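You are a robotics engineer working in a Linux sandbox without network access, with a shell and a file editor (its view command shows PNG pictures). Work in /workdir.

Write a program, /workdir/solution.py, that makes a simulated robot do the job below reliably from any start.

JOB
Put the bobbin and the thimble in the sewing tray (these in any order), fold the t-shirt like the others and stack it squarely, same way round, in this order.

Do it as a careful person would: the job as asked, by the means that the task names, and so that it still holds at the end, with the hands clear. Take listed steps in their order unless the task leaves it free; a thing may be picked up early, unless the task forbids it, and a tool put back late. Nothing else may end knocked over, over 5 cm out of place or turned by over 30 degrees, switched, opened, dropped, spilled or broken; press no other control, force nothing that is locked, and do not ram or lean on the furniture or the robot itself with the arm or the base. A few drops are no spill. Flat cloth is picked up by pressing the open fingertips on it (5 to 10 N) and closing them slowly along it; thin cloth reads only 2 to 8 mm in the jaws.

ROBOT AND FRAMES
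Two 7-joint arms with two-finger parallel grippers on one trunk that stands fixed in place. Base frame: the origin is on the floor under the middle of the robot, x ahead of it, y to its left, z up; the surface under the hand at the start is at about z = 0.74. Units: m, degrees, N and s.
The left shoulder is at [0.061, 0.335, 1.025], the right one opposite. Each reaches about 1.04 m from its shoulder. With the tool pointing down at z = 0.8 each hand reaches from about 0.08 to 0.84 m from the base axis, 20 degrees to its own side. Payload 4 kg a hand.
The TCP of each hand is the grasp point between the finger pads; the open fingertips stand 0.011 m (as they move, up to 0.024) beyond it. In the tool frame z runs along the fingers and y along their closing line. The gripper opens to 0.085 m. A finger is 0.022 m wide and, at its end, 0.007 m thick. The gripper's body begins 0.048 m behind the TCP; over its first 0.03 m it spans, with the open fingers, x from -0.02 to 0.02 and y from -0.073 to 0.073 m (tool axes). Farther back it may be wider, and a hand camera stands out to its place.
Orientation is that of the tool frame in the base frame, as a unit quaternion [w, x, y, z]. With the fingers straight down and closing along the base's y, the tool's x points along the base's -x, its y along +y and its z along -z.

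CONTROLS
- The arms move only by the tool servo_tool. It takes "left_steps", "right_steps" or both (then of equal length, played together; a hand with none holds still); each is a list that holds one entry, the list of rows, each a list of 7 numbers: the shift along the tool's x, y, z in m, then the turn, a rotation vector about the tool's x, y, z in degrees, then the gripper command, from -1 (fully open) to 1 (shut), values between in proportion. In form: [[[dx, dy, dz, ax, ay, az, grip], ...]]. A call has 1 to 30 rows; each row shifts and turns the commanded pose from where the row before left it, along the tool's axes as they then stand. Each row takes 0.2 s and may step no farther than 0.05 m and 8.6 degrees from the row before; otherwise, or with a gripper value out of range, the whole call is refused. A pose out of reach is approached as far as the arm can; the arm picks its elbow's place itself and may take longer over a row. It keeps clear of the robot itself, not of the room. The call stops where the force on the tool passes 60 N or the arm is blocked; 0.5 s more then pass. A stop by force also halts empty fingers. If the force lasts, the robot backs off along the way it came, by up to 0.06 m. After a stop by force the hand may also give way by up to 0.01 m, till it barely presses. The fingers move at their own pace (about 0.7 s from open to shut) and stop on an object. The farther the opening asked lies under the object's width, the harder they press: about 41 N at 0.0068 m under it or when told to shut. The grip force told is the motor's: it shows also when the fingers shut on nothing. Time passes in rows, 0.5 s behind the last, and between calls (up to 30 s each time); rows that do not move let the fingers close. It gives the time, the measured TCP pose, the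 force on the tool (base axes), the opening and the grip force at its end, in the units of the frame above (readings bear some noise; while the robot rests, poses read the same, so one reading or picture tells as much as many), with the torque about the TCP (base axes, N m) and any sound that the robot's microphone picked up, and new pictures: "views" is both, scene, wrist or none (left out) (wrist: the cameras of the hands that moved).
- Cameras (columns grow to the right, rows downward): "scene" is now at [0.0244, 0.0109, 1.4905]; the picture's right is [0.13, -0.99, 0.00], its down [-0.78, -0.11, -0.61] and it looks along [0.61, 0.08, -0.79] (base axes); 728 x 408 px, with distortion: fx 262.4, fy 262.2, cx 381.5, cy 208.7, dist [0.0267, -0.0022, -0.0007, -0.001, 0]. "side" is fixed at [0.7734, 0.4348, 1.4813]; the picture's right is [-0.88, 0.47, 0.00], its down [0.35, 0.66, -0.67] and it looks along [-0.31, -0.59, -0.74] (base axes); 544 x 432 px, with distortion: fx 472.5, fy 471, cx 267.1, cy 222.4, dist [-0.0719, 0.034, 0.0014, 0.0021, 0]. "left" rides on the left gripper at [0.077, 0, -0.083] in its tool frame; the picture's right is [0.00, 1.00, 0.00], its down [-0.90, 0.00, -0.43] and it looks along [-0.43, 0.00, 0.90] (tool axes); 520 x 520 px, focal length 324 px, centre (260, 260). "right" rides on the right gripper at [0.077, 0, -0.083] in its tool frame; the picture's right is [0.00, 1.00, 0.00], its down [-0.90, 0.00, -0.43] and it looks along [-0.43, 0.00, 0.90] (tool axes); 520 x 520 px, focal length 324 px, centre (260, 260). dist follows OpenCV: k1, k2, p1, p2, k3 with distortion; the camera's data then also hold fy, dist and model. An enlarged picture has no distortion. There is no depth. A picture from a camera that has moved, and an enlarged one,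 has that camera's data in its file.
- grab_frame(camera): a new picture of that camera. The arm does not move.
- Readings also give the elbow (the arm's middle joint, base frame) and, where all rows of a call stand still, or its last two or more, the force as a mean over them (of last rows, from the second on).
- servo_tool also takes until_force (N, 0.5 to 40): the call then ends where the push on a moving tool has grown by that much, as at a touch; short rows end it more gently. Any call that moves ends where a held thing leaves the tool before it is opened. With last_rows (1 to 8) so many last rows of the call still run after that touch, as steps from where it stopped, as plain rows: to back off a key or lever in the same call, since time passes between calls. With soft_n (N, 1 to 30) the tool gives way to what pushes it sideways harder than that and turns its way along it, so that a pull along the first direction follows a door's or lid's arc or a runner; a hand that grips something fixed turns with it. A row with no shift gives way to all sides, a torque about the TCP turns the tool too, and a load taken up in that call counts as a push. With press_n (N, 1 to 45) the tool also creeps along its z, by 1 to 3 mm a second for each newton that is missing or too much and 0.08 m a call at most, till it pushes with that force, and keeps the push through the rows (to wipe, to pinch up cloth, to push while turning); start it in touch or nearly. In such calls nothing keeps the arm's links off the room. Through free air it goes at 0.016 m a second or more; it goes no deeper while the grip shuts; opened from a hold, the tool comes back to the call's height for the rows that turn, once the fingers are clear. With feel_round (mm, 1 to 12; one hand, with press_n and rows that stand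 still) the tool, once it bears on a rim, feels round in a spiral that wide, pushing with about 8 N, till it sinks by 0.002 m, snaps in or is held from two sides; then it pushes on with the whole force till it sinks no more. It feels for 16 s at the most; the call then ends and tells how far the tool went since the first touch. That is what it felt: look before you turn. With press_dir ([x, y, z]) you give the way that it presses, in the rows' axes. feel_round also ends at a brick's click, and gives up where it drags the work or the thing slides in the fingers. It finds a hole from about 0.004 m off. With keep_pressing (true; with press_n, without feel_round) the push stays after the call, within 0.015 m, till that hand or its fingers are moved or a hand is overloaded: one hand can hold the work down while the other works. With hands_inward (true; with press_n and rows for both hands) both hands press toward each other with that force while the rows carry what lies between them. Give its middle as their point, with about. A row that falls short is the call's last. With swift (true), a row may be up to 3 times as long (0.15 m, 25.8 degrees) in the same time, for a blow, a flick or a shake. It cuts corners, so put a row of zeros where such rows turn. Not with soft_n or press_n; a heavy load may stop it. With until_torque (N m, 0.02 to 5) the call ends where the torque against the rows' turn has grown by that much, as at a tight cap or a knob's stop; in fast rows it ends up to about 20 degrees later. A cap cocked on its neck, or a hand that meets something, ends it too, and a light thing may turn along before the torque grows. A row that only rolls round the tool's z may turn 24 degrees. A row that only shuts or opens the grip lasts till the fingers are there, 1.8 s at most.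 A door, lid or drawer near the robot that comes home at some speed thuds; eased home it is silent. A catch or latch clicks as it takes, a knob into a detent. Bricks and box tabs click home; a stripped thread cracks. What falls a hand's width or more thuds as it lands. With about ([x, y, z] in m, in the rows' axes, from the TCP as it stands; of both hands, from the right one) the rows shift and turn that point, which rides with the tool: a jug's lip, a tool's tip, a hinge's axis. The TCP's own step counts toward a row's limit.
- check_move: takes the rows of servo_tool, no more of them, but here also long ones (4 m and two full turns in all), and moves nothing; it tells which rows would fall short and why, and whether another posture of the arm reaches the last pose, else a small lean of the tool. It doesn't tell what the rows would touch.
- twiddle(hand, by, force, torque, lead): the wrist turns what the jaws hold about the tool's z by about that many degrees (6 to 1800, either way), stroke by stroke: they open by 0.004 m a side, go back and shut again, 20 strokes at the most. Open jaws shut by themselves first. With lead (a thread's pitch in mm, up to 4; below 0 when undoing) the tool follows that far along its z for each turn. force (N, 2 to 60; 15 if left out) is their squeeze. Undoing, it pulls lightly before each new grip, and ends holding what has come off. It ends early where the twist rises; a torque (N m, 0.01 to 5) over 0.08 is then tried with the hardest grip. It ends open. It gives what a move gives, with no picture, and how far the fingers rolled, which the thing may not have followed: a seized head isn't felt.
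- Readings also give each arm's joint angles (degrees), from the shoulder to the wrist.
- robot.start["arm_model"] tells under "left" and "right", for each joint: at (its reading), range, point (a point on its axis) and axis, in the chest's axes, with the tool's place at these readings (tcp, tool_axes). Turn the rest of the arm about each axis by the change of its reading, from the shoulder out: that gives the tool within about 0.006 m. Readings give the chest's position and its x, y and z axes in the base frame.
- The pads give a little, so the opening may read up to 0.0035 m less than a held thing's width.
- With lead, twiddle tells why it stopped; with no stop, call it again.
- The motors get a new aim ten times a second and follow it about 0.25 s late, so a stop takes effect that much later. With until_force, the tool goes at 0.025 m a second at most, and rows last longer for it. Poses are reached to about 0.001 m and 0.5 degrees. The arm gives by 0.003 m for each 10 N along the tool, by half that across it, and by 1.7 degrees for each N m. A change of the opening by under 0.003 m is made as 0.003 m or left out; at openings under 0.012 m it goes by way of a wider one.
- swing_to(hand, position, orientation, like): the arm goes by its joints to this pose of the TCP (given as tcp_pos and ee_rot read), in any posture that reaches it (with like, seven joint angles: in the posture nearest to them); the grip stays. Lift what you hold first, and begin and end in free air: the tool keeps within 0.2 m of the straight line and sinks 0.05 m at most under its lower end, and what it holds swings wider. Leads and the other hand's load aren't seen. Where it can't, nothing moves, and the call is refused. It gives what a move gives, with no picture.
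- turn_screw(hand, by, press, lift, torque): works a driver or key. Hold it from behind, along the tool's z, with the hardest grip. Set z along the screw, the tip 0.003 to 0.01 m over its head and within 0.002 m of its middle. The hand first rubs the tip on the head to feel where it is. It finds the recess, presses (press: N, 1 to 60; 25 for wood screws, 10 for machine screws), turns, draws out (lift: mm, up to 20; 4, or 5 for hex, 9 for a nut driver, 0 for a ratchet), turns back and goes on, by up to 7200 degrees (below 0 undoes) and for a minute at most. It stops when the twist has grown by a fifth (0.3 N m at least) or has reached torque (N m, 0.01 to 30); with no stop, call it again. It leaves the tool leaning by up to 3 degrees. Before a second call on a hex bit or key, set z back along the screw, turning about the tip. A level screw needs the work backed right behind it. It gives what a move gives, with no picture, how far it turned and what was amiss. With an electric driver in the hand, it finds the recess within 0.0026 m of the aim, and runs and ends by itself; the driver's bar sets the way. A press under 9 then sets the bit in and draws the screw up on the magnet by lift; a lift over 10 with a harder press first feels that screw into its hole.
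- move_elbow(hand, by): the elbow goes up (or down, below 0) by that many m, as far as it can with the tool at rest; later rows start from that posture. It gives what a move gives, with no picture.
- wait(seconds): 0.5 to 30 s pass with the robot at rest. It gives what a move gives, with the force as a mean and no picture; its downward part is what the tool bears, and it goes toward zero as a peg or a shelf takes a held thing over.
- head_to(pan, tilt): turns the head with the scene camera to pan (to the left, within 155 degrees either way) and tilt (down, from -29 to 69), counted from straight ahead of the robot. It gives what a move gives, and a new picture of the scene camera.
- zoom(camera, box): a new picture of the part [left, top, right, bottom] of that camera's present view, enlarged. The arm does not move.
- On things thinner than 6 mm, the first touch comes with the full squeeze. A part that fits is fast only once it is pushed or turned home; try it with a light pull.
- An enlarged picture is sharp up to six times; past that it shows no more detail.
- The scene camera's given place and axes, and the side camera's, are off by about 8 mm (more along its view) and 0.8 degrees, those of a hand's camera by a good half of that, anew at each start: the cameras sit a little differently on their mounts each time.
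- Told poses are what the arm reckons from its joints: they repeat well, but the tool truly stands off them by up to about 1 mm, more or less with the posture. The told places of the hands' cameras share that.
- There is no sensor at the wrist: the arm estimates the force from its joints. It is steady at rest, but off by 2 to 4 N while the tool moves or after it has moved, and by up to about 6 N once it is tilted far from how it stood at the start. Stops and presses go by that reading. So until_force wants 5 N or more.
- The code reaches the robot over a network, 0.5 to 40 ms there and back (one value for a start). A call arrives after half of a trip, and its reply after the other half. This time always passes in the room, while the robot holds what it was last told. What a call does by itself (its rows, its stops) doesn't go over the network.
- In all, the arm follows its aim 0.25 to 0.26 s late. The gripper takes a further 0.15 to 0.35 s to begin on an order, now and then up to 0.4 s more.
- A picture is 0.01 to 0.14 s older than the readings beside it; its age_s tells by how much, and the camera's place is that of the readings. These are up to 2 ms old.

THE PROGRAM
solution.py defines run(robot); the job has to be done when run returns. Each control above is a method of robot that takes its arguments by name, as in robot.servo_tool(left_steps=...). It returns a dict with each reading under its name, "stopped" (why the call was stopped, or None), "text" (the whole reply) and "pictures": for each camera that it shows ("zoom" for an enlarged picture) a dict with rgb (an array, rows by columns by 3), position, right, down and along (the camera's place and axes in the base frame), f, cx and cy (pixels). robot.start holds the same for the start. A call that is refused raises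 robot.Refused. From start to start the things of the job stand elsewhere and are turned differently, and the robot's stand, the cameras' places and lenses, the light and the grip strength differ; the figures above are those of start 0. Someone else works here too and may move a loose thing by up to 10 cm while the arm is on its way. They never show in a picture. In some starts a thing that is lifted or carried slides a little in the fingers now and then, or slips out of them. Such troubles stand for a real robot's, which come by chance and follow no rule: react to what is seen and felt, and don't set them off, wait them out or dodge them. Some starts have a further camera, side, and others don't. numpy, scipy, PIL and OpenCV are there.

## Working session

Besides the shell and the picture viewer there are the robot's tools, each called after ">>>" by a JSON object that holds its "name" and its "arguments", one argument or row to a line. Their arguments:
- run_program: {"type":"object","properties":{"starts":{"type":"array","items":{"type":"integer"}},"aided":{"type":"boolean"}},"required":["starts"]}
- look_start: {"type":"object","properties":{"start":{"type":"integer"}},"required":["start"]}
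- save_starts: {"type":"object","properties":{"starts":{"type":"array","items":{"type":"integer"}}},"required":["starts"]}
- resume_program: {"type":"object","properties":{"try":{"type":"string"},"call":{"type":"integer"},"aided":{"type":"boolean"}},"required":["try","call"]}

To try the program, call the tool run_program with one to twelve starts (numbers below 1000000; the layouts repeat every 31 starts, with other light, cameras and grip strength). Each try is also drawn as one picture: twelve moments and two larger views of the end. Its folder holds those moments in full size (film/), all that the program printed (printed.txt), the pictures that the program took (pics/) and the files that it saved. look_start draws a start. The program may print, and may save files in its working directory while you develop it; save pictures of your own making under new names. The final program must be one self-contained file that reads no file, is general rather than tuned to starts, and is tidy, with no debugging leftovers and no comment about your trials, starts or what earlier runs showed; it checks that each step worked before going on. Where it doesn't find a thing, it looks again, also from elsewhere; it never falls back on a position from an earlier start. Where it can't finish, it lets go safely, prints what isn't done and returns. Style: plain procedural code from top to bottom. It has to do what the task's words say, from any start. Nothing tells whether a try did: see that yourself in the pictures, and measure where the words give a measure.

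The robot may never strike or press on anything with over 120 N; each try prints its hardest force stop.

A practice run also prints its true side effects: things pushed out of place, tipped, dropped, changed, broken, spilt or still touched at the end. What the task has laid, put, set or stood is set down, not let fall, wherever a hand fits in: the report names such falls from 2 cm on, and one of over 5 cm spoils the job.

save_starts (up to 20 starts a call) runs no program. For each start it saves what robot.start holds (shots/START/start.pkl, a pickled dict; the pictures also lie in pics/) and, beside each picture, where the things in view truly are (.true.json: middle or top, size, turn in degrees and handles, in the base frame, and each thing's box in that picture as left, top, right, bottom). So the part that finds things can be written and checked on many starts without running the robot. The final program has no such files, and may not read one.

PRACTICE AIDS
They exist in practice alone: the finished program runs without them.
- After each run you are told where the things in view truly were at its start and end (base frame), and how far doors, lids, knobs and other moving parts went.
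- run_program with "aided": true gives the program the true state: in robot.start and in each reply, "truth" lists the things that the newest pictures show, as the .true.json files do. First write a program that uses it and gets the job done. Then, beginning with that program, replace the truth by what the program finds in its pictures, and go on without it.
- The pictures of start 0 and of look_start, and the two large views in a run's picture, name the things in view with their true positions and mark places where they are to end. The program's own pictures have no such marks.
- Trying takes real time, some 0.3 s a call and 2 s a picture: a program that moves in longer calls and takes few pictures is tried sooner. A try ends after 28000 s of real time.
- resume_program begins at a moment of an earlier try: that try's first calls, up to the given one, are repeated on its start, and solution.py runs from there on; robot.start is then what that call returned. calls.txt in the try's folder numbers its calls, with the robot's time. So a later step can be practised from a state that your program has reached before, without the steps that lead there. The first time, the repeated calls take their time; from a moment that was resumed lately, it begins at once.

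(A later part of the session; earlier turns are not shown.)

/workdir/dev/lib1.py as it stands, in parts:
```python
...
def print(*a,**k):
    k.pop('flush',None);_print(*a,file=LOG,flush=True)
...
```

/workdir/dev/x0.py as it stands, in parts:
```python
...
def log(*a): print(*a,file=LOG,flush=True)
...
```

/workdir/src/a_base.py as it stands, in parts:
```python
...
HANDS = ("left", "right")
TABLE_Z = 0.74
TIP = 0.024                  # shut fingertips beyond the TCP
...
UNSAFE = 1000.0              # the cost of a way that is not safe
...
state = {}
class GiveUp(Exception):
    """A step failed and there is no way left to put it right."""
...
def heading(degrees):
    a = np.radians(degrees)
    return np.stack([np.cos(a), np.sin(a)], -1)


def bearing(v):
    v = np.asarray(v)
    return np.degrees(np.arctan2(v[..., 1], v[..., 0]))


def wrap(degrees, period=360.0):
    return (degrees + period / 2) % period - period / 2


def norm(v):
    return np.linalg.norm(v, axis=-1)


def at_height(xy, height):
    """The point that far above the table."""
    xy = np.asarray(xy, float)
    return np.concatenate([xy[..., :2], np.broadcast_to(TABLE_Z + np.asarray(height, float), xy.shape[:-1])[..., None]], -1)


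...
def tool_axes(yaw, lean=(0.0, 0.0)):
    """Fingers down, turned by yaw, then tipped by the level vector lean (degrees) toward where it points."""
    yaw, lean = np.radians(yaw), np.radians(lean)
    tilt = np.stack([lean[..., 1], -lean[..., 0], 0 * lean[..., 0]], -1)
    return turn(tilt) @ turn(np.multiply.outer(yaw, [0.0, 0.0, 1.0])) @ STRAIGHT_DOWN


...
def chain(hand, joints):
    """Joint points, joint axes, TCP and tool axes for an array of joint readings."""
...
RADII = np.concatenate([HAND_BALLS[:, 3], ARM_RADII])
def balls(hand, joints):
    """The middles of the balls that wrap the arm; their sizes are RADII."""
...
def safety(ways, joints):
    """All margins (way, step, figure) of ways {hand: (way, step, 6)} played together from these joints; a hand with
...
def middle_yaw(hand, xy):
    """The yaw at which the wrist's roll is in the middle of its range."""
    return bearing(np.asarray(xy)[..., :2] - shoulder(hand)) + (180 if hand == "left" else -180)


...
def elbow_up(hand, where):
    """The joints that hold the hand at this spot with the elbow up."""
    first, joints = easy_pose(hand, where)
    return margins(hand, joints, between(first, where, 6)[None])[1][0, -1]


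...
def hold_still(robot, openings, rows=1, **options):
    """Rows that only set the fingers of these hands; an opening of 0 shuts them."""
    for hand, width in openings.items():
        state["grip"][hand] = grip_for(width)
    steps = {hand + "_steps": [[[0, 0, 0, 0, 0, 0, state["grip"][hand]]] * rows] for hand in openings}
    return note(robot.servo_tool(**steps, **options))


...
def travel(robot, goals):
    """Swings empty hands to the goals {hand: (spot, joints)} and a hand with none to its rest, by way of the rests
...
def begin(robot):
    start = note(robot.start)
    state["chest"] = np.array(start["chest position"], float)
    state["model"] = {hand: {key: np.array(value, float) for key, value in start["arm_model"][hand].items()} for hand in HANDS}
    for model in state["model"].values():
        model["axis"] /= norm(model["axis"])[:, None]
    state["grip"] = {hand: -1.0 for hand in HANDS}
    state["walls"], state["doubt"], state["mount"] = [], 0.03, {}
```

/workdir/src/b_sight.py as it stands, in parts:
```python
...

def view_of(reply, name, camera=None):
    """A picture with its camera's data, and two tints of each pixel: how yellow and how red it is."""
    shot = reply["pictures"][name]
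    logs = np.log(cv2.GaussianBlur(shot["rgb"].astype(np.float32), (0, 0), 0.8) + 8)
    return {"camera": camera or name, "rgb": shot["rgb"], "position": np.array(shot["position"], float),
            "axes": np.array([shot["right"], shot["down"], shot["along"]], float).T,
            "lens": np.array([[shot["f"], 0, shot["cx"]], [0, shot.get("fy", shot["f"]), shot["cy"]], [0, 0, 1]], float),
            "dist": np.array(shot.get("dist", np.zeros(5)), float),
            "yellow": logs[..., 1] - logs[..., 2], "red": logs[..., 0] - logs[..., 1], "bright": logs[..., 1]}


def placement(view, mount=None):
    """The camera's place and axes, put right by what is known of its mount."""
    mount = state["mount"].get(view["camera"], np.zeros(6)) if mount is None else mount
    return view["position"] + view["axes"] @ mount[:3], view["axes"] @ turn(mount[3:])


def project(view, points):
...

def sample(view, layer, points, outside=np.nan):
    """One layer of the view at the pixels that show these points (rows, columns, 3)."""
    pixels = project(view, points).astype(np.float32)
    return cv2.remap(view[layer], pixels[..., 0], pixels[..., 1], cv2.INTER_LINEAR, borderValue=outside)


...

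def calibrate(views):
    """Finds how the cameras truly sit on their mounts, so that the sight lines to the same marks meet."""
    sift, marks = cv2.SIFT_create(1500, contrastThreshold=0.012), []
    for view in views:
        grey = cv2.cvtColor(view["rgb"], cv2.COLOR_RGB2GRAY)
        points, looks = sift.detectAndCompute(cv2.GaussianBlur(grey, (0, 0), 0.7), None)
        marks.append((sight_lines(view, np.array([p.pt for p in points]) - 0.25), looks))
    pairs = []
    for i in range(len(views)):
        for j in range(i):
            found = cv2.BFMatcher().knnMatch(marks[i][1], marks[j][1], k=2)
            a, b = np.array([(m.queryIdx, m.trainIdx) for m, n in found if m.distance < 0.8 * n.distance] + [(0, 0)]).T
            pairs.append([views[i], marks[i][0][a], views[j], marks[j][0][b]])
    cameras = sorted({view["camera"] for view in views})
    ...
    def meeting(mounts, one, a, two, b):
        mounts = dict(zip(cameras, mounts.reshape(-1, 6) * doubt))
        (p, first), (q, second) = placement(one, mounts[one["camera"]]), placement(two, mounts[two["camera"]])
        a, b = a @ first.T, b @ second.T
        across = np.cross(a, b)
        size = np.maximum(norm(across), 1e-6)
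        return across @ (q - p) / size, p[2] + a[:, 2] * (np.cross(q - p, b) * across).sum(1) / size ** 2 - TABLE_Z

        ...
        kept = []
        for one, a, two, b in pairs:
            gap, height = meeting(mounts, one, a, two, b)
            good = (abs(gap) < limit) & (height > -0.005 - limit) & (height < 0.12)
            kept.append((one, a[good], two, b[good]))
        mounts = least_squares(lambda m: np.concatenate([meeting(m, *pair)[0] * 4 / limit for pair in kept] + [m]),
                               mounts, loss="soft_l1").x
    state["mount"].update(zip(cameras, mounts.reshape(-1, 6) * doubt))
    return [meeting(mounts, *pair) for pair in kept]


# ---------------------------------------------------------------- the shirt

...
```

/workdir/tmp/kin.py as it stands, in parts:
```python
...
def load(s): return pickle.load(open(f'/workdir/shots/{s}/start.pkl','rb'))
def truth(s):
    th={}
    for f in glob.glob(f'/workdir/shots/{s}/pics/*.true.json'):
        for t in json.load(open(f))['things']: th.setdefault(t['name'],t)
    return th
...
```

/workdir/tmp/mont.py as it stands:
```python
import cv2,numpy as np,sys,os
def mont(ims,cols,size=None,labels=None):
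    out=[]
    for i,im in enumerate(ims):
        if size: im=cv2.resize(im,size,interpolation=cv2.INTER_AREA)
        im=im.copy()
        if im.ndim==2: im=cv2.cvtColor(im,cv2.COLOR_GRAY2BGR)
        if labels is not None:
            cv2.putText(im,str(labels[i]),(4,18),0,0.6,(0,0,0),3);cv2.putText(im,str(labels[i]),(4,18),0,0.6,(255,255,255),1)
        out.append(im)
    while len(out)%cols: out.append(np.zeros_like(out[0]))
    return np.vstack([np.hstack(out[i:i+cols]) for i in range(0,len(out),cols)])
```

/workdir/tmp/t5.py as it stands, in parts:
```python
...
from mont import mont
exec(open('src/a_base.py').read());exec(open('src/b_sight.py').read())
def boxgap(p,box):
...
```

```bash
cd /workdir && python3 - <<'E'
s=open('src/b_sight.py').read()
i=s.index('def view_of');j=s.index('def placement')
s=s[:i]+'''WOOD = np.array([0.35, 0.24])        # the table's yellow and red tint, to which each camera is balanced


def view_of(reply, camera):
    """A picture with its camera's data, two tints of each pixel and a mask of what the robot leaves in sight."""
    shot = reply["pictures"][camera]
    logs = np.log(cv2.GaussianBlur(shot["rgb"].astype(np.float32), (0, 0), 0.8) + 8)
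    tints = np.stack([logs[..., 1] - logs[..., 2], logs[..., 0] - logs[..., 1]], -1)
    view = {"camera": camera, "rgb": shot["rgb"], "position": np.array(shot["position"], float),
            "axes": np.array([shot["right"], shot["down"], shot["along"]], float).T,
            "lens": np.array([[shot["f"], 0, shot["cx"]], [0, shot.get("fy", shot["f"]), shot["cy"]], [0, 0, 1]], float),
            "dist": np.array(shot.get("dist", np.zeros(5)), float), "bright": logs[..., 1].copy()}
    clear = np.ones(logs.shape[:2], np.uint8)
    if camera in HANDS:
        clear[305:, :150] = clear[305:, 360:] = clear[475:] = 0
    for hand in set(HANDS) - {camera}:
        joints = np.array(reply[hand + "_joint angles"], float)
        middles = np.vstack([balls(hand, joints), chain(hand, joints)[0][:2]])
        depths = (middles - view["position"]) @ view["axes"][:, 2]
        for pixel, depth, radius in zip(project(view, middles), depths, np.r_[np.maximum(RADII, 0.04), 0.06, 0.06]):
            if depth > 0.08:
                cv2.circle(clear, tuple(int(p) for p in pixel), int(shot["f"] * (radius + 0.03) / depth), 0, -1)
    woody = tints[(clear > 0) & (abs(tints - WOOD) < [0.24, 0.2]).all(-1) & (tints.sum(-1) > 0.33)]
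    casts = state["casts"].setdefault(camera, [])
    if len(woody) > 5000:
        casts.append(np.median(woody, 0) - WOOD)
    yellow, red = np.moveaxis(tints - (np.median(casts, 0) if casts else 0), -1, 0).astype(np.float32)
    kinds = {"cloth": (yellow > 0.68) | (red > 0.85), "blue": yellow < -0.35, "pink": (red > 0.5) & (yellow < 0.15),
             "grey": (yellow + red < 0.36) & (yellow > -0.2) & (red < 0.22),
             "bare": (abs(yellow - WOOD[0]) < 0.22) & (abs(red - WOOD[1]) < 0.17) & (yellow + red > 0.33)}
    for name, layer in {"yellow": yellow, "red": red, "bright": view["bright"], **kinds}.items():
        view[name] = np.where(clear > 0, layer, np.nan).astype(np.float32)
    return view


'''+s[j:]
i=s.index('def sample');j=s.index('def calibrate')
s=s[:i]+'''def sample(view, layer, points):
    """One layer of the view at the pixels that show these points (rows, columns, 3); NaN where none does."""
    pixels = project(view, points).astype(np.float32)
    return cv2.remap(view[layer], pixels[..., 0], pixels[..., 1], cv2.INTER_LINEAR, borderValue=np.nan)


def agreed(views, kind, points, unseen=0.0):
    """How far all the views that show each point agree that it is of this kind, from 0 to 1."""
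    return np.nan_to_num(np.fmin.reduce([sample(view, kind, points) for view in views]), nan=unseen)


def grid_round(centre, half, cell):
    steps = np.arange(-half, half + cell / 2, cell)
    return np.asarray(centre)[:2] + np.stack(np.meshgrid(steps, steps, indexing="ij"), -1)


def viewpoint(target, distance, yaw, slant):
    """The spot from which a hand's camera has the target in the part of its picture that the fingers leave free.
    The line of sight slants as a lean does."""
    lean = slant - 11 * heading(yaw)
    sight = np.array([-0.077, 0, 0.083 + TIP]) - distance * np.array([-0.19, 0, 0.98])
    return np.array([*(at_height(target, 0.0) + tool_axes(yaw, lean) @ sight), yaw, *lean])


def look(robot, target, distance, yaw=None, slant=(0.0, 0.0), hand=None):
    """A list with a hand's picture of the target, as nearly as asked as is safe, or an empty one. The picture's
    columns run along the yaw."""
    hand = hand or state["eye"]
    other = HANDS[1 - HANDS.index(hand)]
    middle = middle_yaw(hand, target)
    yaws = [middle, middle + 60] if yaw is None else [middle + wrap(yaw - middle, 180), middle + wrap(yaw - middle + 90, 180) * 0.5]
    options = []
    for yaw, size, way in [(yaws[0], 0, 0)] + list(itertools.product(yaws, (8, 16, 26, 38), range(0, 360, 45))):
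        where = viewpoint(target, distance, yaw, np.asarray(slant) + size * heading(middle + 180 + way))
        joints = {hand: elbow_up(hand, where), other: state["rest"][other][1]}
        margin = safety({hand: where[None, None]}, joints)[0].min()
        options.append((size + 14 * (yaw != yaws[0]) + 10 * max(1.5 - margin, 0) + UNSAFE * (margin < 0), where, joints[hand]))
        if options[-1][0] == size < 20:
            break
    cost, where, joints = min(options, key=lambda option: option[0])
    if cost >= UNSAFE:
        return []
    travel(robot, {hand: (where, joints)})
    return [view_of(hold_still(robot, {hand: 0.085}, views="wrist"), hand)]


'''+s[j:]
s=s[:s.index('# ---------------------------------------------------------------- the shirt')].rstrip()+'\n'
s=s.replace('''    return [meeting(mounts, *pair) for pair in kept]\n''','')
s=s.replace('''        points, looks = sift.detectAndCompute(cv2.GaussianBlur(grey, (0, 0), 0.7), None)''','''        points, looks = sift.detectAndCompute(cv2.GaussianBlur(grey, (0, 0), 0.7), np.isfinite(view["bright"]).astype(np.uint8))''')
open('src/b_sight.py','w').write(s)
a=open('src/a_base.py').read()
a=a.replace('''state["walls"], state["doubt"], state["mount"] = [], 0.03, {}''','''state["walls"], state["doubt"], state["mount"], state["casts"] = [], 0.03, {}, {}''')
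open('src/a_base.py','w').write(a)
E
cat > src/c_scene.py <<'E'


# ---------------------------------------------------------------- the table and what is on it

def find_table(views):
    """Finds the table's direction, the walls that stand at its edges and its front edge."""
    grid = grid_round((0.6, 0.1), 1.1, 0.004)
    points = at_height(grid, 0.0)
    edges, outward, wood = [], [], []
    for view in views:
        bare, grey = (np.nan_to_num(sample(view, kind, points)) for kind in ("bare", "grey"))
        slope = np.stack(np.gradient(cv2.GaussianBlur(grey - bare, (0, 0), 2.0)), -1)
        edge = (norm(slope) > 0.27) & (norm(grid - view["position"][:2]) < 1.7 * (view["position"][2] - TABLE_Z))
        edges.append(grid[edge])
        outward.append(bearing(slope[edge]))
        wood.append(grid[cv2.erode(bare, np.ones((7, 7))) > 0.9][::7])
    edges, outward, wood = np.vstack(edges), np.concatenate(outward), np.vstack(wood)

    def wall_toward(angle):
        limit = np.percentile(wood @ heading(angle), 99.7)
        offsets = edges[abs(wrap(outward - angle)) < 12] @ heading(angle)
        offsets = offsets[abs(offsets - limit - 0.03) < 0.05]
        if len(offsets) < 20:
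            return 0, 0.0
        counts = np.exp(-((offsets[::5, None] - offsets) / 0.008) ** 2).sum(1)
        return counts.max(), np.median(offsets[abs(offsets - offsets[::5][counts.argmax()]) < 0.01])

    angles = np.arange(-160, 160.1, 0.5)
    lines = dict(zip(angles, map(wall_toward, angles)))
    angle = max(angles[abs(angles) <= 70], key=lambda a: sum(np.sqrt(lines[a + more][0]) for more in (-90, 0, 90)))
    walls = [(angle + more, lines[angle + more][1]) for more in (0, -90, 90) if lines[angle + more][0] > 50]
    if not walls or walls[0][0] != angle:
        raise GiveUp("the table's far edge is not to be seen")
    state["walls"] = [(-heading(a), -offset) for a, offset in walls]

    depths = walls[0][1] - np.arange(0.4, 0.9, 0.002)
    across = np.median(wood @ heading(angle + 90)) + np.arange(-0.8, 0.5, 0.005)
    strip = depths[:, None, None] * heading(angle) + across[:, None] * heading(angle + 90)
    steps = []
    for view in views:
        colour = np.stack([sample(view, layer, at_height(strip, 0.0)) for layer in ("bright", "yellow", "red")], -1)
        step = np.minimum(norm((np.roll(colour, 3, 0) - np.roll(colour, -3, 0)) * [1, 2, 2]), 0.25)
        steps.append(step * np.roll(sample(view, "bare", at_height(strip, 0.0)), 4, 0))
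    steps = np.where(on_table(strip, None) > 0, steps, np.nan)
    score = np.nansum(steps, (0, 2)) / (np.isfinite(steps).sum((0, 2)) + 40)
    state["table"] = angle, depths[5:-5][score[5:-5].argmax()]


def on_table(points, front=0.0):
    """How far inside the walls the points lie and, unless front is None, inside the front edge moved out by that."""
    gaps = [points @ normal - offset for normal, offset in state["walls"]]
    if front is not None:
        gaps.append(points @ heading(state["table"][0]) - state["table"][1] + front)
    return np.min(gaps, 0)
E
cat > tmp/t7.py <<'E'
import sys,time;sys.path.insert(0,'tmp')
import kin
from mont import mont
exec(''.join(open(f'src/{n}.py').read() for n in('a_base','b_sight','c_scene')))
class R: pass
ims=[]
for s in [int(a) for a in sys.argv[1:]] or range(31):
    state.clear();r=R();r.start=kin.load(s);begin(r);t=kin.truth(s);ho=t.get('upright holder')
    vs=[view_of(r.start,c) for c in('scene','left','right')];t0=time.time()
    try: find_table(vs[:1])
    except GiveUp as e: print(s,e);continue
    w=[-o for n,o in state['walls']];a,f=state['table']
    if ho:
        c=np.array(ho['centre'][:2]);y=ho['yaw'];y=round(wrap(y,180)/45)*45;cx=c@heading(y);cy=c@heading(y+90)
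        P=heading(y)*(cx+0.2)+heading(y+90)*(cy-0.6)
        print(s,'ang %.1f'%(a-y),'n',len(w),'back %.3f'%(w[0]-P@heading(a)-0.24),'right %.3f'%(w[1]-P@heading(a-90)-0.19) if len(w)>1 else '','front %.3f'%(f-P@heading(a)+0.41),'%.1fs'%(time.time()-t0),np.round([state['casts'][c] for c in('scene',)],2).ravel())
    else: print(s,a,w,f)
    v=vs[0];im=np.nan_to_num(np.dstack([v['grey']*0.6+v['blue']+v['pink'],v['grey']*0.6+v['bare']*0.35+v['cloth'],v['grey']*0.6+v['bare']*0.6+v['cloth']+v['pink']]),nan=0.15)
    ims.append(cv2.resize((im.clip(0,1)*255).astype(np.uint8),(480,270),interpolation=cv2.INTER_AREA))
cv2.imwrite('tmp/a.png',mont(ims[:16],4))
E
python3 tmp/t7.py
```

```text
0 the table's far edge is not to be seen
1 ang -8.5 n 2 back 0.003 right 0.049 front -0.015 0.4s [-0.09 -0.03]
2 ang -0.5 n 2 back -0.031 right -0.002 front -0.011 0.3s [-0.   -0.06]
3 the table's far edge is not to be seen
4 the table's far edge is not to be seen
5 ang -8.5 n 2 back -0.006 right -0.000 front 0.016 0.3s [-0.02 -0.03]
6 the table's far edge is not to be seen
7 ang 0.5 n 2 back 0.020 right -0.012 front 0.010 0.3s [-0.06 -0.02]
8 the table's far edge is not to be seen
9 ang -8.0 n 2 back -0.005 right 0.031 front 0.009 0.2s [0.02 0.04]
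10 the table's far edge is not to be seen
11 ang -5.5 n 2 back -0.040 right 0.009 front -0.002 0.2s [-0.01 -0.04]
12 ang 0.5 n 2 back -0.020 right -0.011 front -0.008 0.2s [-0.08 -0.02]
13 ang 0.5 n 2 back -0.015 right 0.007 front -0.003 0.2s [-0.05 -0.05]
14 the table's far edge is not to be seen
15 the table's far edge is not to be seen
16 ang -9.0 n 2 back 0.011 right 0.301 front -0.055 0.2s [-0.01  0.03]
17 ang -8.0 n 2 back -0.059 right 0.032 front 0.043 0.2s [0.03 0.01]
18 ang -7.5 n 3 back -0.023 right -0.017 front 0.141 0.2s [ 0.01 -0.01]
19 ang -7.5 n 2 back -0.007 right 0.020 front 0.031 0.2s [-0.   -0.07]
20 ang 0.5 n 2 back -0.017 right -0.021 front 0.013 0.2s [0.05 0.  ]
21 ang -7.0 n 2 back 0.003 right -0.010 front 0.017 0.2s [-0.05 -0.05]
22 ang 0.0 n 2 back 0.016 right -0.008 front 0.006 0.2s [-0.05 -0.01]
23 the table's far edge is not to be seen
24 the table's far edge is not to be seen
25 the table's far edge is not to be seen
26 ang -9.5 n 2 back -0.033 right 0.029 front 0.019 0.2s [0.05 0.02]
27 ang -9.5 n 2 back -0.033 right 0.036 front 0.043 0.2s [-0.07 -0.09]
28 ang -6.5 n 2 back 0.025 right 0.030 front 0.005 0.2s [-0.01 -0.  ]
29 the table's far edge is not to be seen
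30 ang 2.0 n 2 back -0.009 right -0.016 front -0.007 0.2s [0.01 0.01]
```

View /workdir/tmp/a.png

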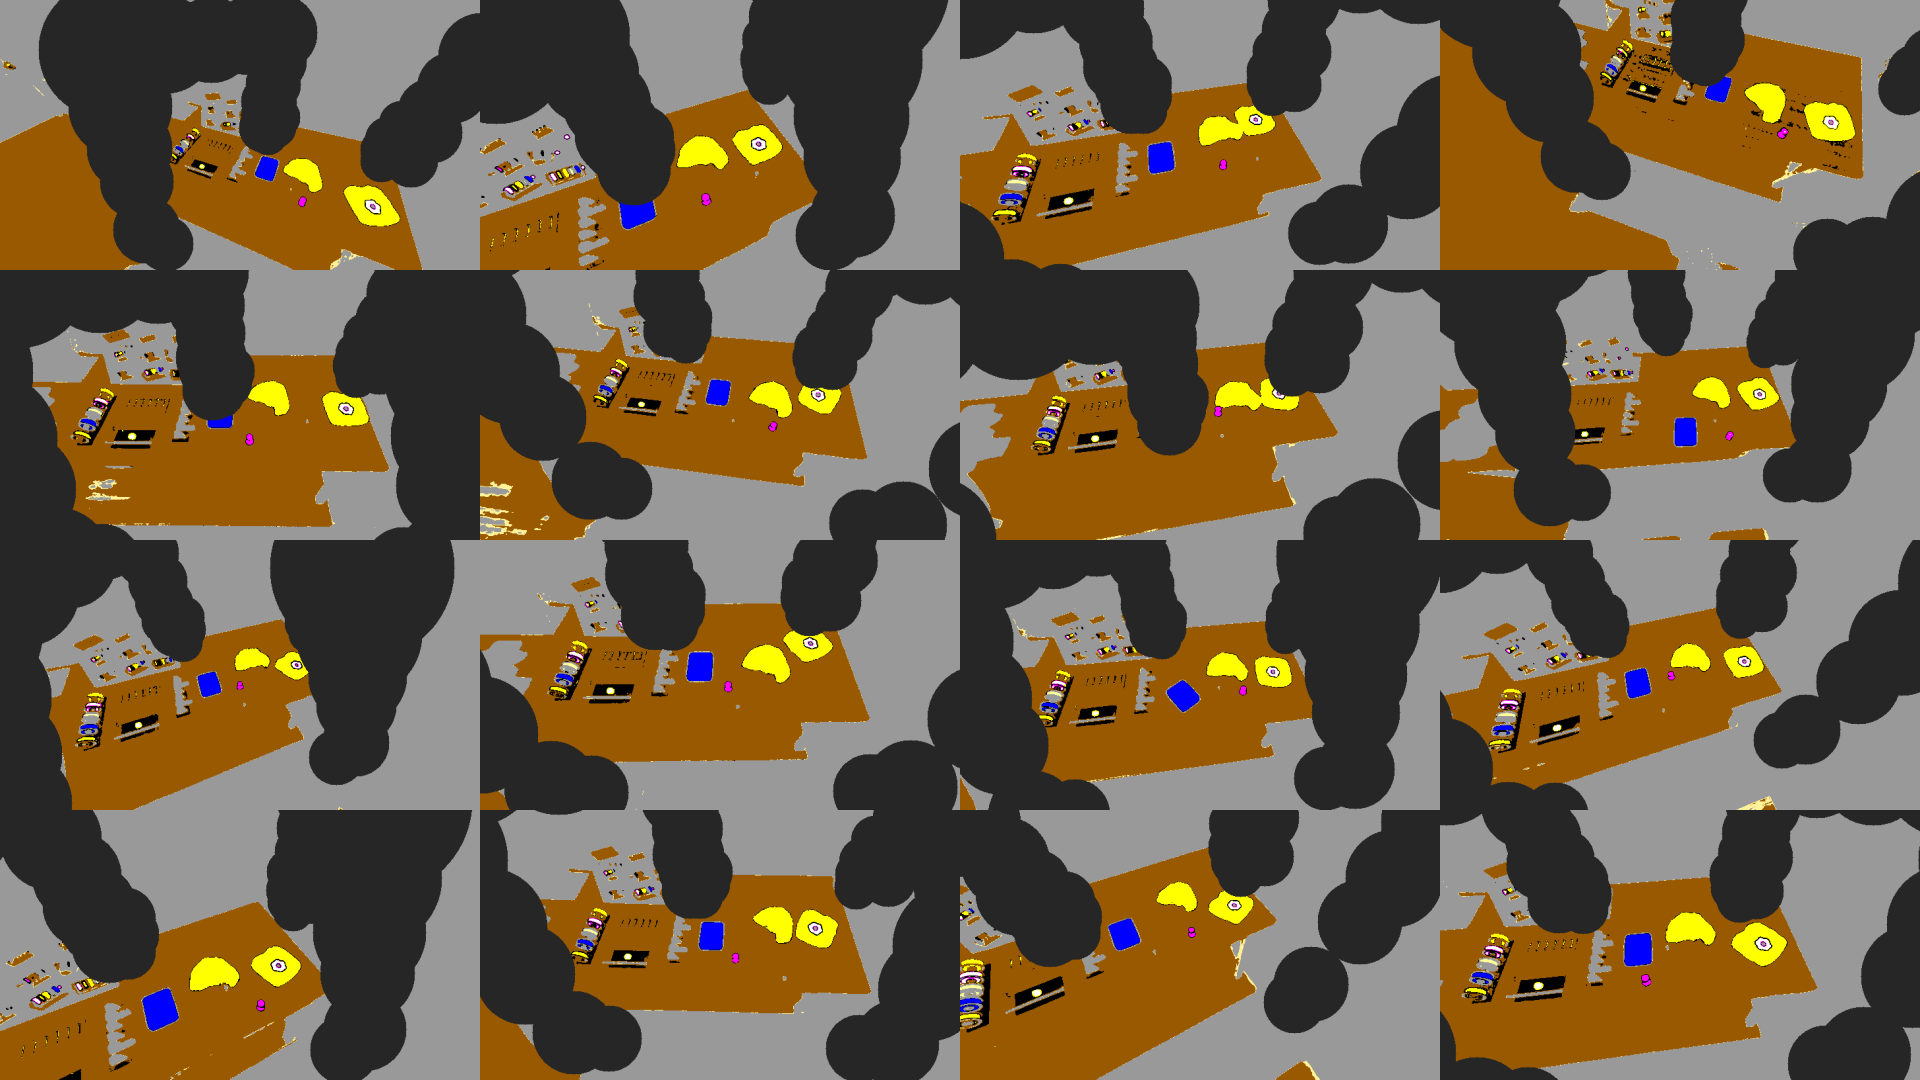

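```bash
cd /workdir && python3 - <<'E'
s=open('src/b_sight.py').read()
s=s.replace('(radius + 0.03) / depth','(radius + 0.012) / depth')
open('src/b_sight.py','w').write(s)
s=open('src/c_scene.py').read()
i=s.index('    grid = grid_round((0.6');j=s.index('    depths = walls')
s=s[:i]+'''    grid = grid_round(state["middle"], 0.85, 0.004)
    points = at_height(grid, 0.0)
    edges, outward = [], []
    for view in views:
        bare, grey = (sample(view, kind, points) for kind in ("bare", "grey"))
        slope = np.nan_to_num(np.stack(np.gradient(cv2.GaussianBlur(grey - bare, (0, 0), 1.5)), -1))
        edge = (norm(slope) > 0.3) & (norm(grid - view["position"][:2]) < 2.2 * (view["position"][2] - TABLE_Z))
        edges.append(grid[edge])
        outward.append(bearing(slope[edge]))
    edges, outward = np.vstack(edges), np.concatenate(outward)
    wood = grid[cv2.erode(agreed(views, "bare", points), np.ones((7, 7))) > 0.9][::7]
    near_wood = wood[norm(wood - state["middle"]) < 0.6]

    def wall_toward(angle):
        """The longest straight border between wood and grey with no wood beyond it: its length and its offset."""
        offsets = edges[abs(wrap(outward - angle)) < 15] @ heading(angle)
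        offsets = offsets[offsets > np.percentile(near_wood @ heading(angle), 98) - 0.01]
        if len(offsets) < 20:
            return 0, 0.0
        counts = np.exp(-((offsets[::5, None] - offsets) / 0.007) ** 2).sum(1)
        return counts.max(), np.median(offsets[abs(offsets - offsets[::5][counts.argmax()]) < 0.01])

    angles = np.arange(-160, 160.1, 0.5)
    lines = dict(zip(angles, map(wall_toward, angles)))
    angle = max(angles[abs(angles) <= 70], key=lambda a: np.sqrt(lines[a][0]) + np.sqrt(max(lines[a - 90][0], lines[a + 90][0])))
    walls = [(angle + more, lines[angle + more][1]) for more in (0, -90, 90) if lines[angle + more][0] > 40]
    if not walls or walls[0][0] != angle:
        raise GiveUp("the table's far edge is not to be seen")
    state["walls"] = [(-heading(a), -offset) for a, offset in walls]

'''+s[j:]
s=s.replace('np.median(wood @ heading(angle + 90)) + np.arange(-0.8, 0.5, 0.005)','state["middle"] @ heading(angle + 90) + np.arange(-0.5, 0.5, 0.005)')
s=s.replace('''def on_table(''','''def blobs(mask, grid):
    """The pieces of a mask over a grid, each as its points."""
    labels, count = ndimage.label(mask)
    return [grid[box][labels[box] == i + 1] for i, box in enumerate(ndimage.find_objects(labels))]


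def find_work(views):
    """The middle of the cloth on the table, roughly."""
    grid = grid_round((0.6, 0.0), 0.9, 0.005)
    cloth = cv2.erode(agreed(views, "cloth", at_height(grid, 0.02)), np.ones((7, 7))) > 0.5
    pieces = [piece for piece in blobs(cloth, grid) if len(piece) > 120]
    return np.vstack(pieces).mean(0) if pieces else None


def on_table(''')
open('src/c_scene.py','w').write(s)
s=open('tmp/t7.py').read()
s=s.replace("try: find_table(vs[:1])","state['middle']=find_work(vs[:1])\n    try: find_table(vs)").replace("np.round([state['casts'][c] for c in('scene',)],2).ravel()","state['middle'].round(2)")
open('tmp/t7.py','w').write(s)
E
python3 tmp/t7.py
```

```text
0 ang -1.0 n 2 back -0.018 right -0.012 front -0.004 0.4s [ 0.72 -0.11]
1 ang -1.0 n 2 back -0.017 right -0.012 front -0.003 0.4s [ 0.56 -0.19]
2 ang -0.5 n 2 back -0.001 right -0.003 front -0.011 0.4s [ 0.51 -0.24]
3 ang 1.0 n 2 back -0.011 right 0.011 front 0.001 0.3s [ 0.49 -0.26]
4 ang 1.0 n 2 back -0.012 right -0.015 front 0.004 0.3s [ 0.66 -0.24]
5 ang 1.0 n 2 back -0.005 right -0.019 front 0.001 0.4s [ 0.59 -0.24]
6 ang -1.0 n 3 back -0.016 right 0.003 front -0.006 0.4s [ 0.75 -0.34]
7 ang 0.5 n 2 back 0.020 right -0.009 front 0.002 0.4s [ 0.59 -0.25]
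8 ang 0.5 n 2 back 0.004 right 0.003 front -0.006 0.3s [ 0.74 -0.27]
9 ang 0.5 n 2 back -0.007 right -0.009 front -0.003 0.4s [ 0.65 -0.21]
10 ang 0.5 n 2 back -0.003 right 0.002 front -0.005 0.3s [ 0.62 -0.47]
11 ang 0.5 n 2 back -0.005 right -0.013 front -0.005 0.3s [ 0.54 -0.19]
12 ang 0.5 n 2 back -0.021 right -0.009 front -0.003 0.4s [ 0.63 -0.28]
13 ang 0.5 n 3 back -0.016 right 0.001 front -0.004 0.3s [ 0.49 -0.25]
14 ang -98.5 n 1 back -0.025  front -0.173 0.4s [0.68 0.41]
15 ang 1.0 n 2 back 0.016 right -0.020 front 0.006 0.4s [ 0.67 -0.21]
16 ang -0.5 n 2 back 0.004 right 0.001 front 0.002 0.4s [ 0.64 -0.34]
17 ang 1.5 n 2 back -0.001 right -0.011 front -0.003 0.3s [ 0.58 -0.22]
18 ang -0.5 n 2 back -0.010 right -0.004 front -0.012 0.3s [ 0.57 -0.24]
19 ang 0.5 n 2 back 0.005 right -0.007 front 0.015 0.3s [ 0.52 -0.28]
20 ang -1.0 n 2 back -0.010 right -0.002 front 0.004 0.4s [ 0.5  -0.23]
21 ang 1.0 n 2 back -0.003 right -0.035 front 0.009 0.3s [ 0.56 -0.25]
22 ang 0.0 n 2 back 0.015 right -0.008 front -0.001 0.3s [ 0.68 -0.33]
23 ang 1.5 n 2 back -0.015 right -0.023 front -0.001 0.3s [ 0.69 -0.26]
24 ang -0.5 n 2 back -0.015 right 0.028 front -0.013 0.4s [ 0.58 -0.3 ]
25 ang 0.0 n 2 back -0.002 right 0.005 front -0.010 0.3s [ 0.65 -0.21]
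26 ang -1.0 n 2 back -0.010 right 0.000 front -0.010 0.3s [ 0.57 -0.18]
27 ang -0.5 n 2 back -0.033 right -0.005 front -0.003 0.3s [ 0.68 -0.21]
28 ang 1.0 n 2 back 0.034 right 0.007 front -0.066 0.4s [ 0.6  -0.32]
29 ang -0.5 n 2 back -0.007 right -0.002 front -0.019 0.4s [ 0.55 -0.19]
30 ang 1.0 n 2 back -0.015 right -0.010 front -0.007 0.4s [ 0.65 -0.22]
```

```bash
cd /workdir && python3 - <<'E'
s=open('src/c_scene.py').read()
i=s.index('    angles = np.arange(-160');j=s.index('    state["walls"] =')
s=s[:i]+'''    fits = []
    for angle in bearing(state["middle"]) + np.arange(-50, 50, 0.5):
        walls = [(*wall_toward(angle), angle), max((*wall_toward(angle + side), angle + side) for side in (-90, 90))]
        fits.append((np.sqrt(walls[0][0]) + np.sqrt(walls[1][0]), walls))
    walls = [(toward, offset) for length, offset, toward in max(fits)[1] if length > 40]
    angle = max(fits)[1][0][2]
    if not walls or walls[0][0] != angle:
        raise GiveUp("the table's far edge is not to be seen")
'''+s[j:]
open('src/c_scene.py','w').write(s)
E
python3 tmp/t7.py 6 13 14 28 24 21; cat >> tmp/t7.py <<'E'
ims=[]
for s in [int(a) for a in sys.argv[1:]]:
    state.clear();r=R();r.start=kin.load(s);begin(r);vs=[view_of(r.start,c) for c in('scene','left','right')];c=find_work(vs[:1]);g=at_height(grid_round(c,0.85,0.004)[::-1,::-1],0)
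    for v in vs:
        p=project(v,g).astype(np.float32);im=cv2.remap(v['rgb'][...,::-1].copy(),p[...,0],p[...,1],1);im[np.isnan(sample(v,'bare',g))]//=3;im[sample(v,'grey',g)>0.5,0]=255;ims.append(im)
cv2.imwrite('tmp/a.png',mont(ims,3))
E
python3 tmp/t7.py 14 28 >/dev/null
```

```text
6 ang -0.7 n 2 back -0.015 right 0.002 front -0.005 0.4s [ 0.75 -0.34]
13 ang 0.4 n 2 back -0.016 right 0.001 front -0.004 0.3s [ 0.49 -0.25]
14 the table's far edge is not to be seen
28 ang 1.0 n 2 back 0.034 right 0.007 front -0.066 0.3s [ 0.6  -0.32]
24 ang -0.4 n 2 back -0.015 right 0.028 front -0.013 0.4s [ 0.58 -0.3 ]
21 ang 1.4 n 2 back -0.002 right -0.036 front 0.012 0.4s [ 0.56 -0.25]
```

View /workdir/tmp/a.png

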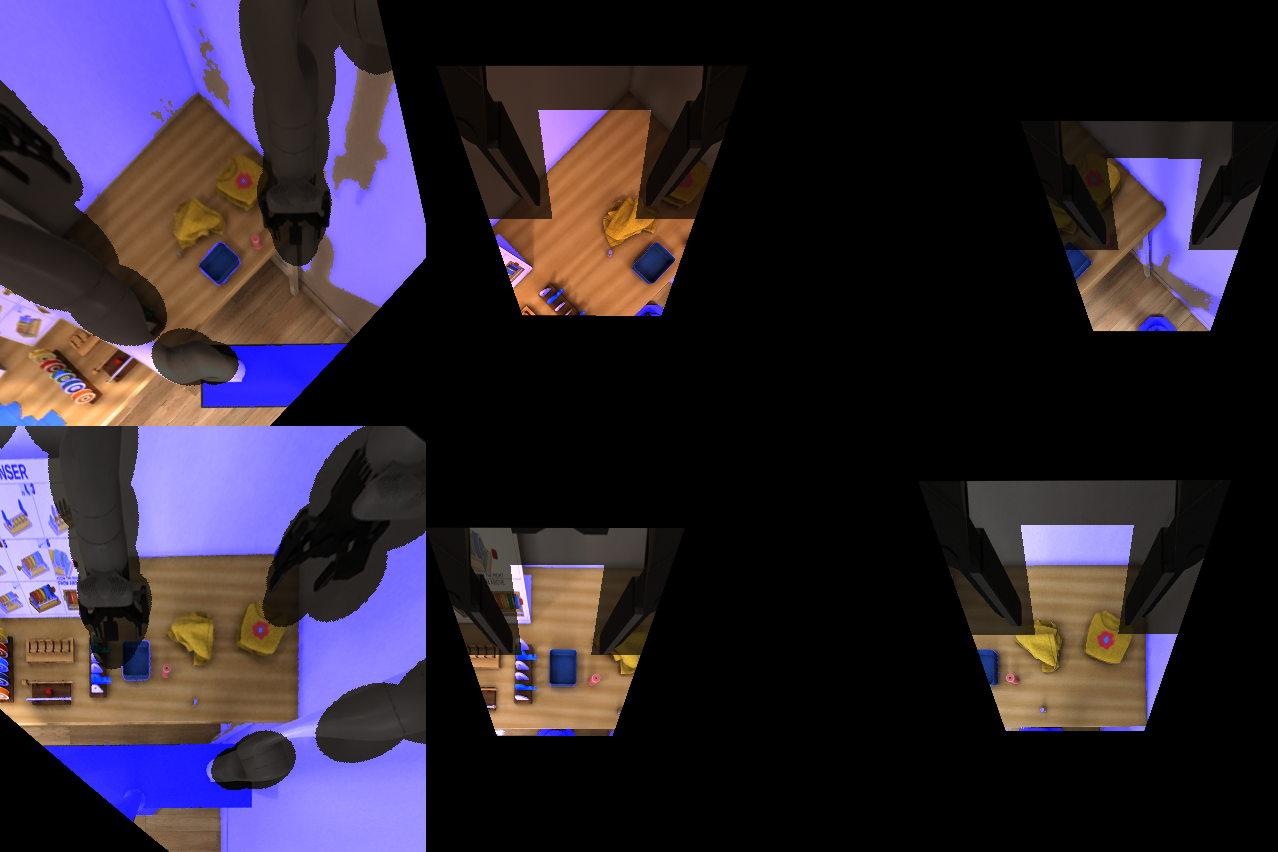

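```bash
cd /workdir && python3 - <<'E'
s=open('src/c_scene.py').read()
i=s.index('    edges, outward = [], []');j=s.index('    def wall_toward')
s=s[:i]+'''    edges, outward, warmths = [], [], []
    for view in views:
        warmth = np.clip(sample(view, "yellow", points) + sample(view, "red", points), 0.1, 0.62)
        slope = np.nan_to_num(-np.stack(np.gradient(cv2.GaussianBlur(warmth, (0, 0), 1.5)), -1))
        edge = (norm(slope) > 0.04) & (norm(grid - view["position"][:2]) < 2.2 * (view["position"][2] - TABLE_Z))
        edge &= norm(slope) > 0.85 * ndimage.maximum_filter(norm(slope), 3)
        edges.append(grid[edge])
        outward.append(bearing(slope[edge]))
        warmths.append(warmth)
    edges, outward = np.vstack(edges), np.concatenate(outward)
    warm = cv2.erode(np.nan_to_num(np.fmin.reduce(warmths)), np.ones((7, 7))) > 0.48
    wood = max(blobs(warm & (norm(grid - state["middle"]) < 0.5), grid), key=len)[::5]

'''+s[j:]
s=s.replace('np.percentile(near_wood @ heading(angle), 98) - 0.01]','np.percentile(wood @ heading(angle), 98) - 0.01]').replace('if length > 40','if length > 25')
open('src/c_scene.py','w').write(s)
E
python3 tmp/t7.py $(seq 0 30) 55 86 117 148 179 210 241 272 303 334 365 | awk '{print $1,$3,$5,$7,$9,$11}' | paste - - -
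```

```text
0 -1.0 2 -0.020 -0.014 -0.004	1 1.9 2 0.009 -0.024 -0.123	2 0.2 2 -0.029 -0.005 -0.009
3 -0.7 2 0.001 0.016 -0.005	4 1.2 2 -0.010 -0.017 0.006	5 1.2 2 -0.001 -0.024 0.001
6 0.8 2 0.002 -0.002 -0.004	7 0.7 2 0.017 -0.012 0.003	8 0.2 2 0.001 -0.021 -0.009
9 0.6 2 -0.008 -0.012 -0.004	10 0.2 2 -0.003 -0.000 -0.003	11 0.2 2 -0.024 -0.015 -0.006
12 -0.0 2 -0.024 -0.007 -0.010	13 0.4 2 -0.016 0.003 -0.004	14 0.8 2 -0.003 -0.014 -0.017
15 0.3 2 0.013 -0.017 0.001	16 -0.2 2 0.005 -0.003 0.003	17 1.6 2 -0.000 -0.012 -0.004
18 0.6 2 -0.021 -0.008 -0.007	19 0.5 2 0.005 -0.022 0.015	20 -1.1 2 -0.010 -0.001 0.004
21 0.4 2 -0.001 -0.033 0.009	22 -0.6 2 0.014 -0.006 -0.002	23 -0.5 2 -0.031 -0.021 -0.007
24 -0.4 2 -0.014 0.027 -0.012	25 -0.2 2 -0.003 0.005 -0.007	26 -1.4 2 -0.012 0.002 -0.010
27 -0.4 2 -0.032 -0.008 -0.002	28 1.0 2 0.035 0.005 -0.063	29 -0.5 2 -0.008 -0.004 -0.020
30 1.4 2 -0.013 -0.013 -0.005	55 0.9 2 -0.006 -0.022 -0.008	86 1.1 2 -0.042 -0.018 -0.020
117 0.9 2 0.004 -0.033 0.014	148 1.3 2 0.005 -0.029 0.011	179 0.4 2 -0.012 -0.016 -0.002
210 -1.0 2 -0.021 0.008 -0.007	241 0.3 2 -0.014 -0.022 -0.008	272 -1.8 2 -0.007 -0.011 -0.011
303 1.2 2 -0.005 -0.004 0.001	334 -1.2 2 -0.032 -0.016 -0.018	365 -0.6 2 -0.005 -0.005 -0.011
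```

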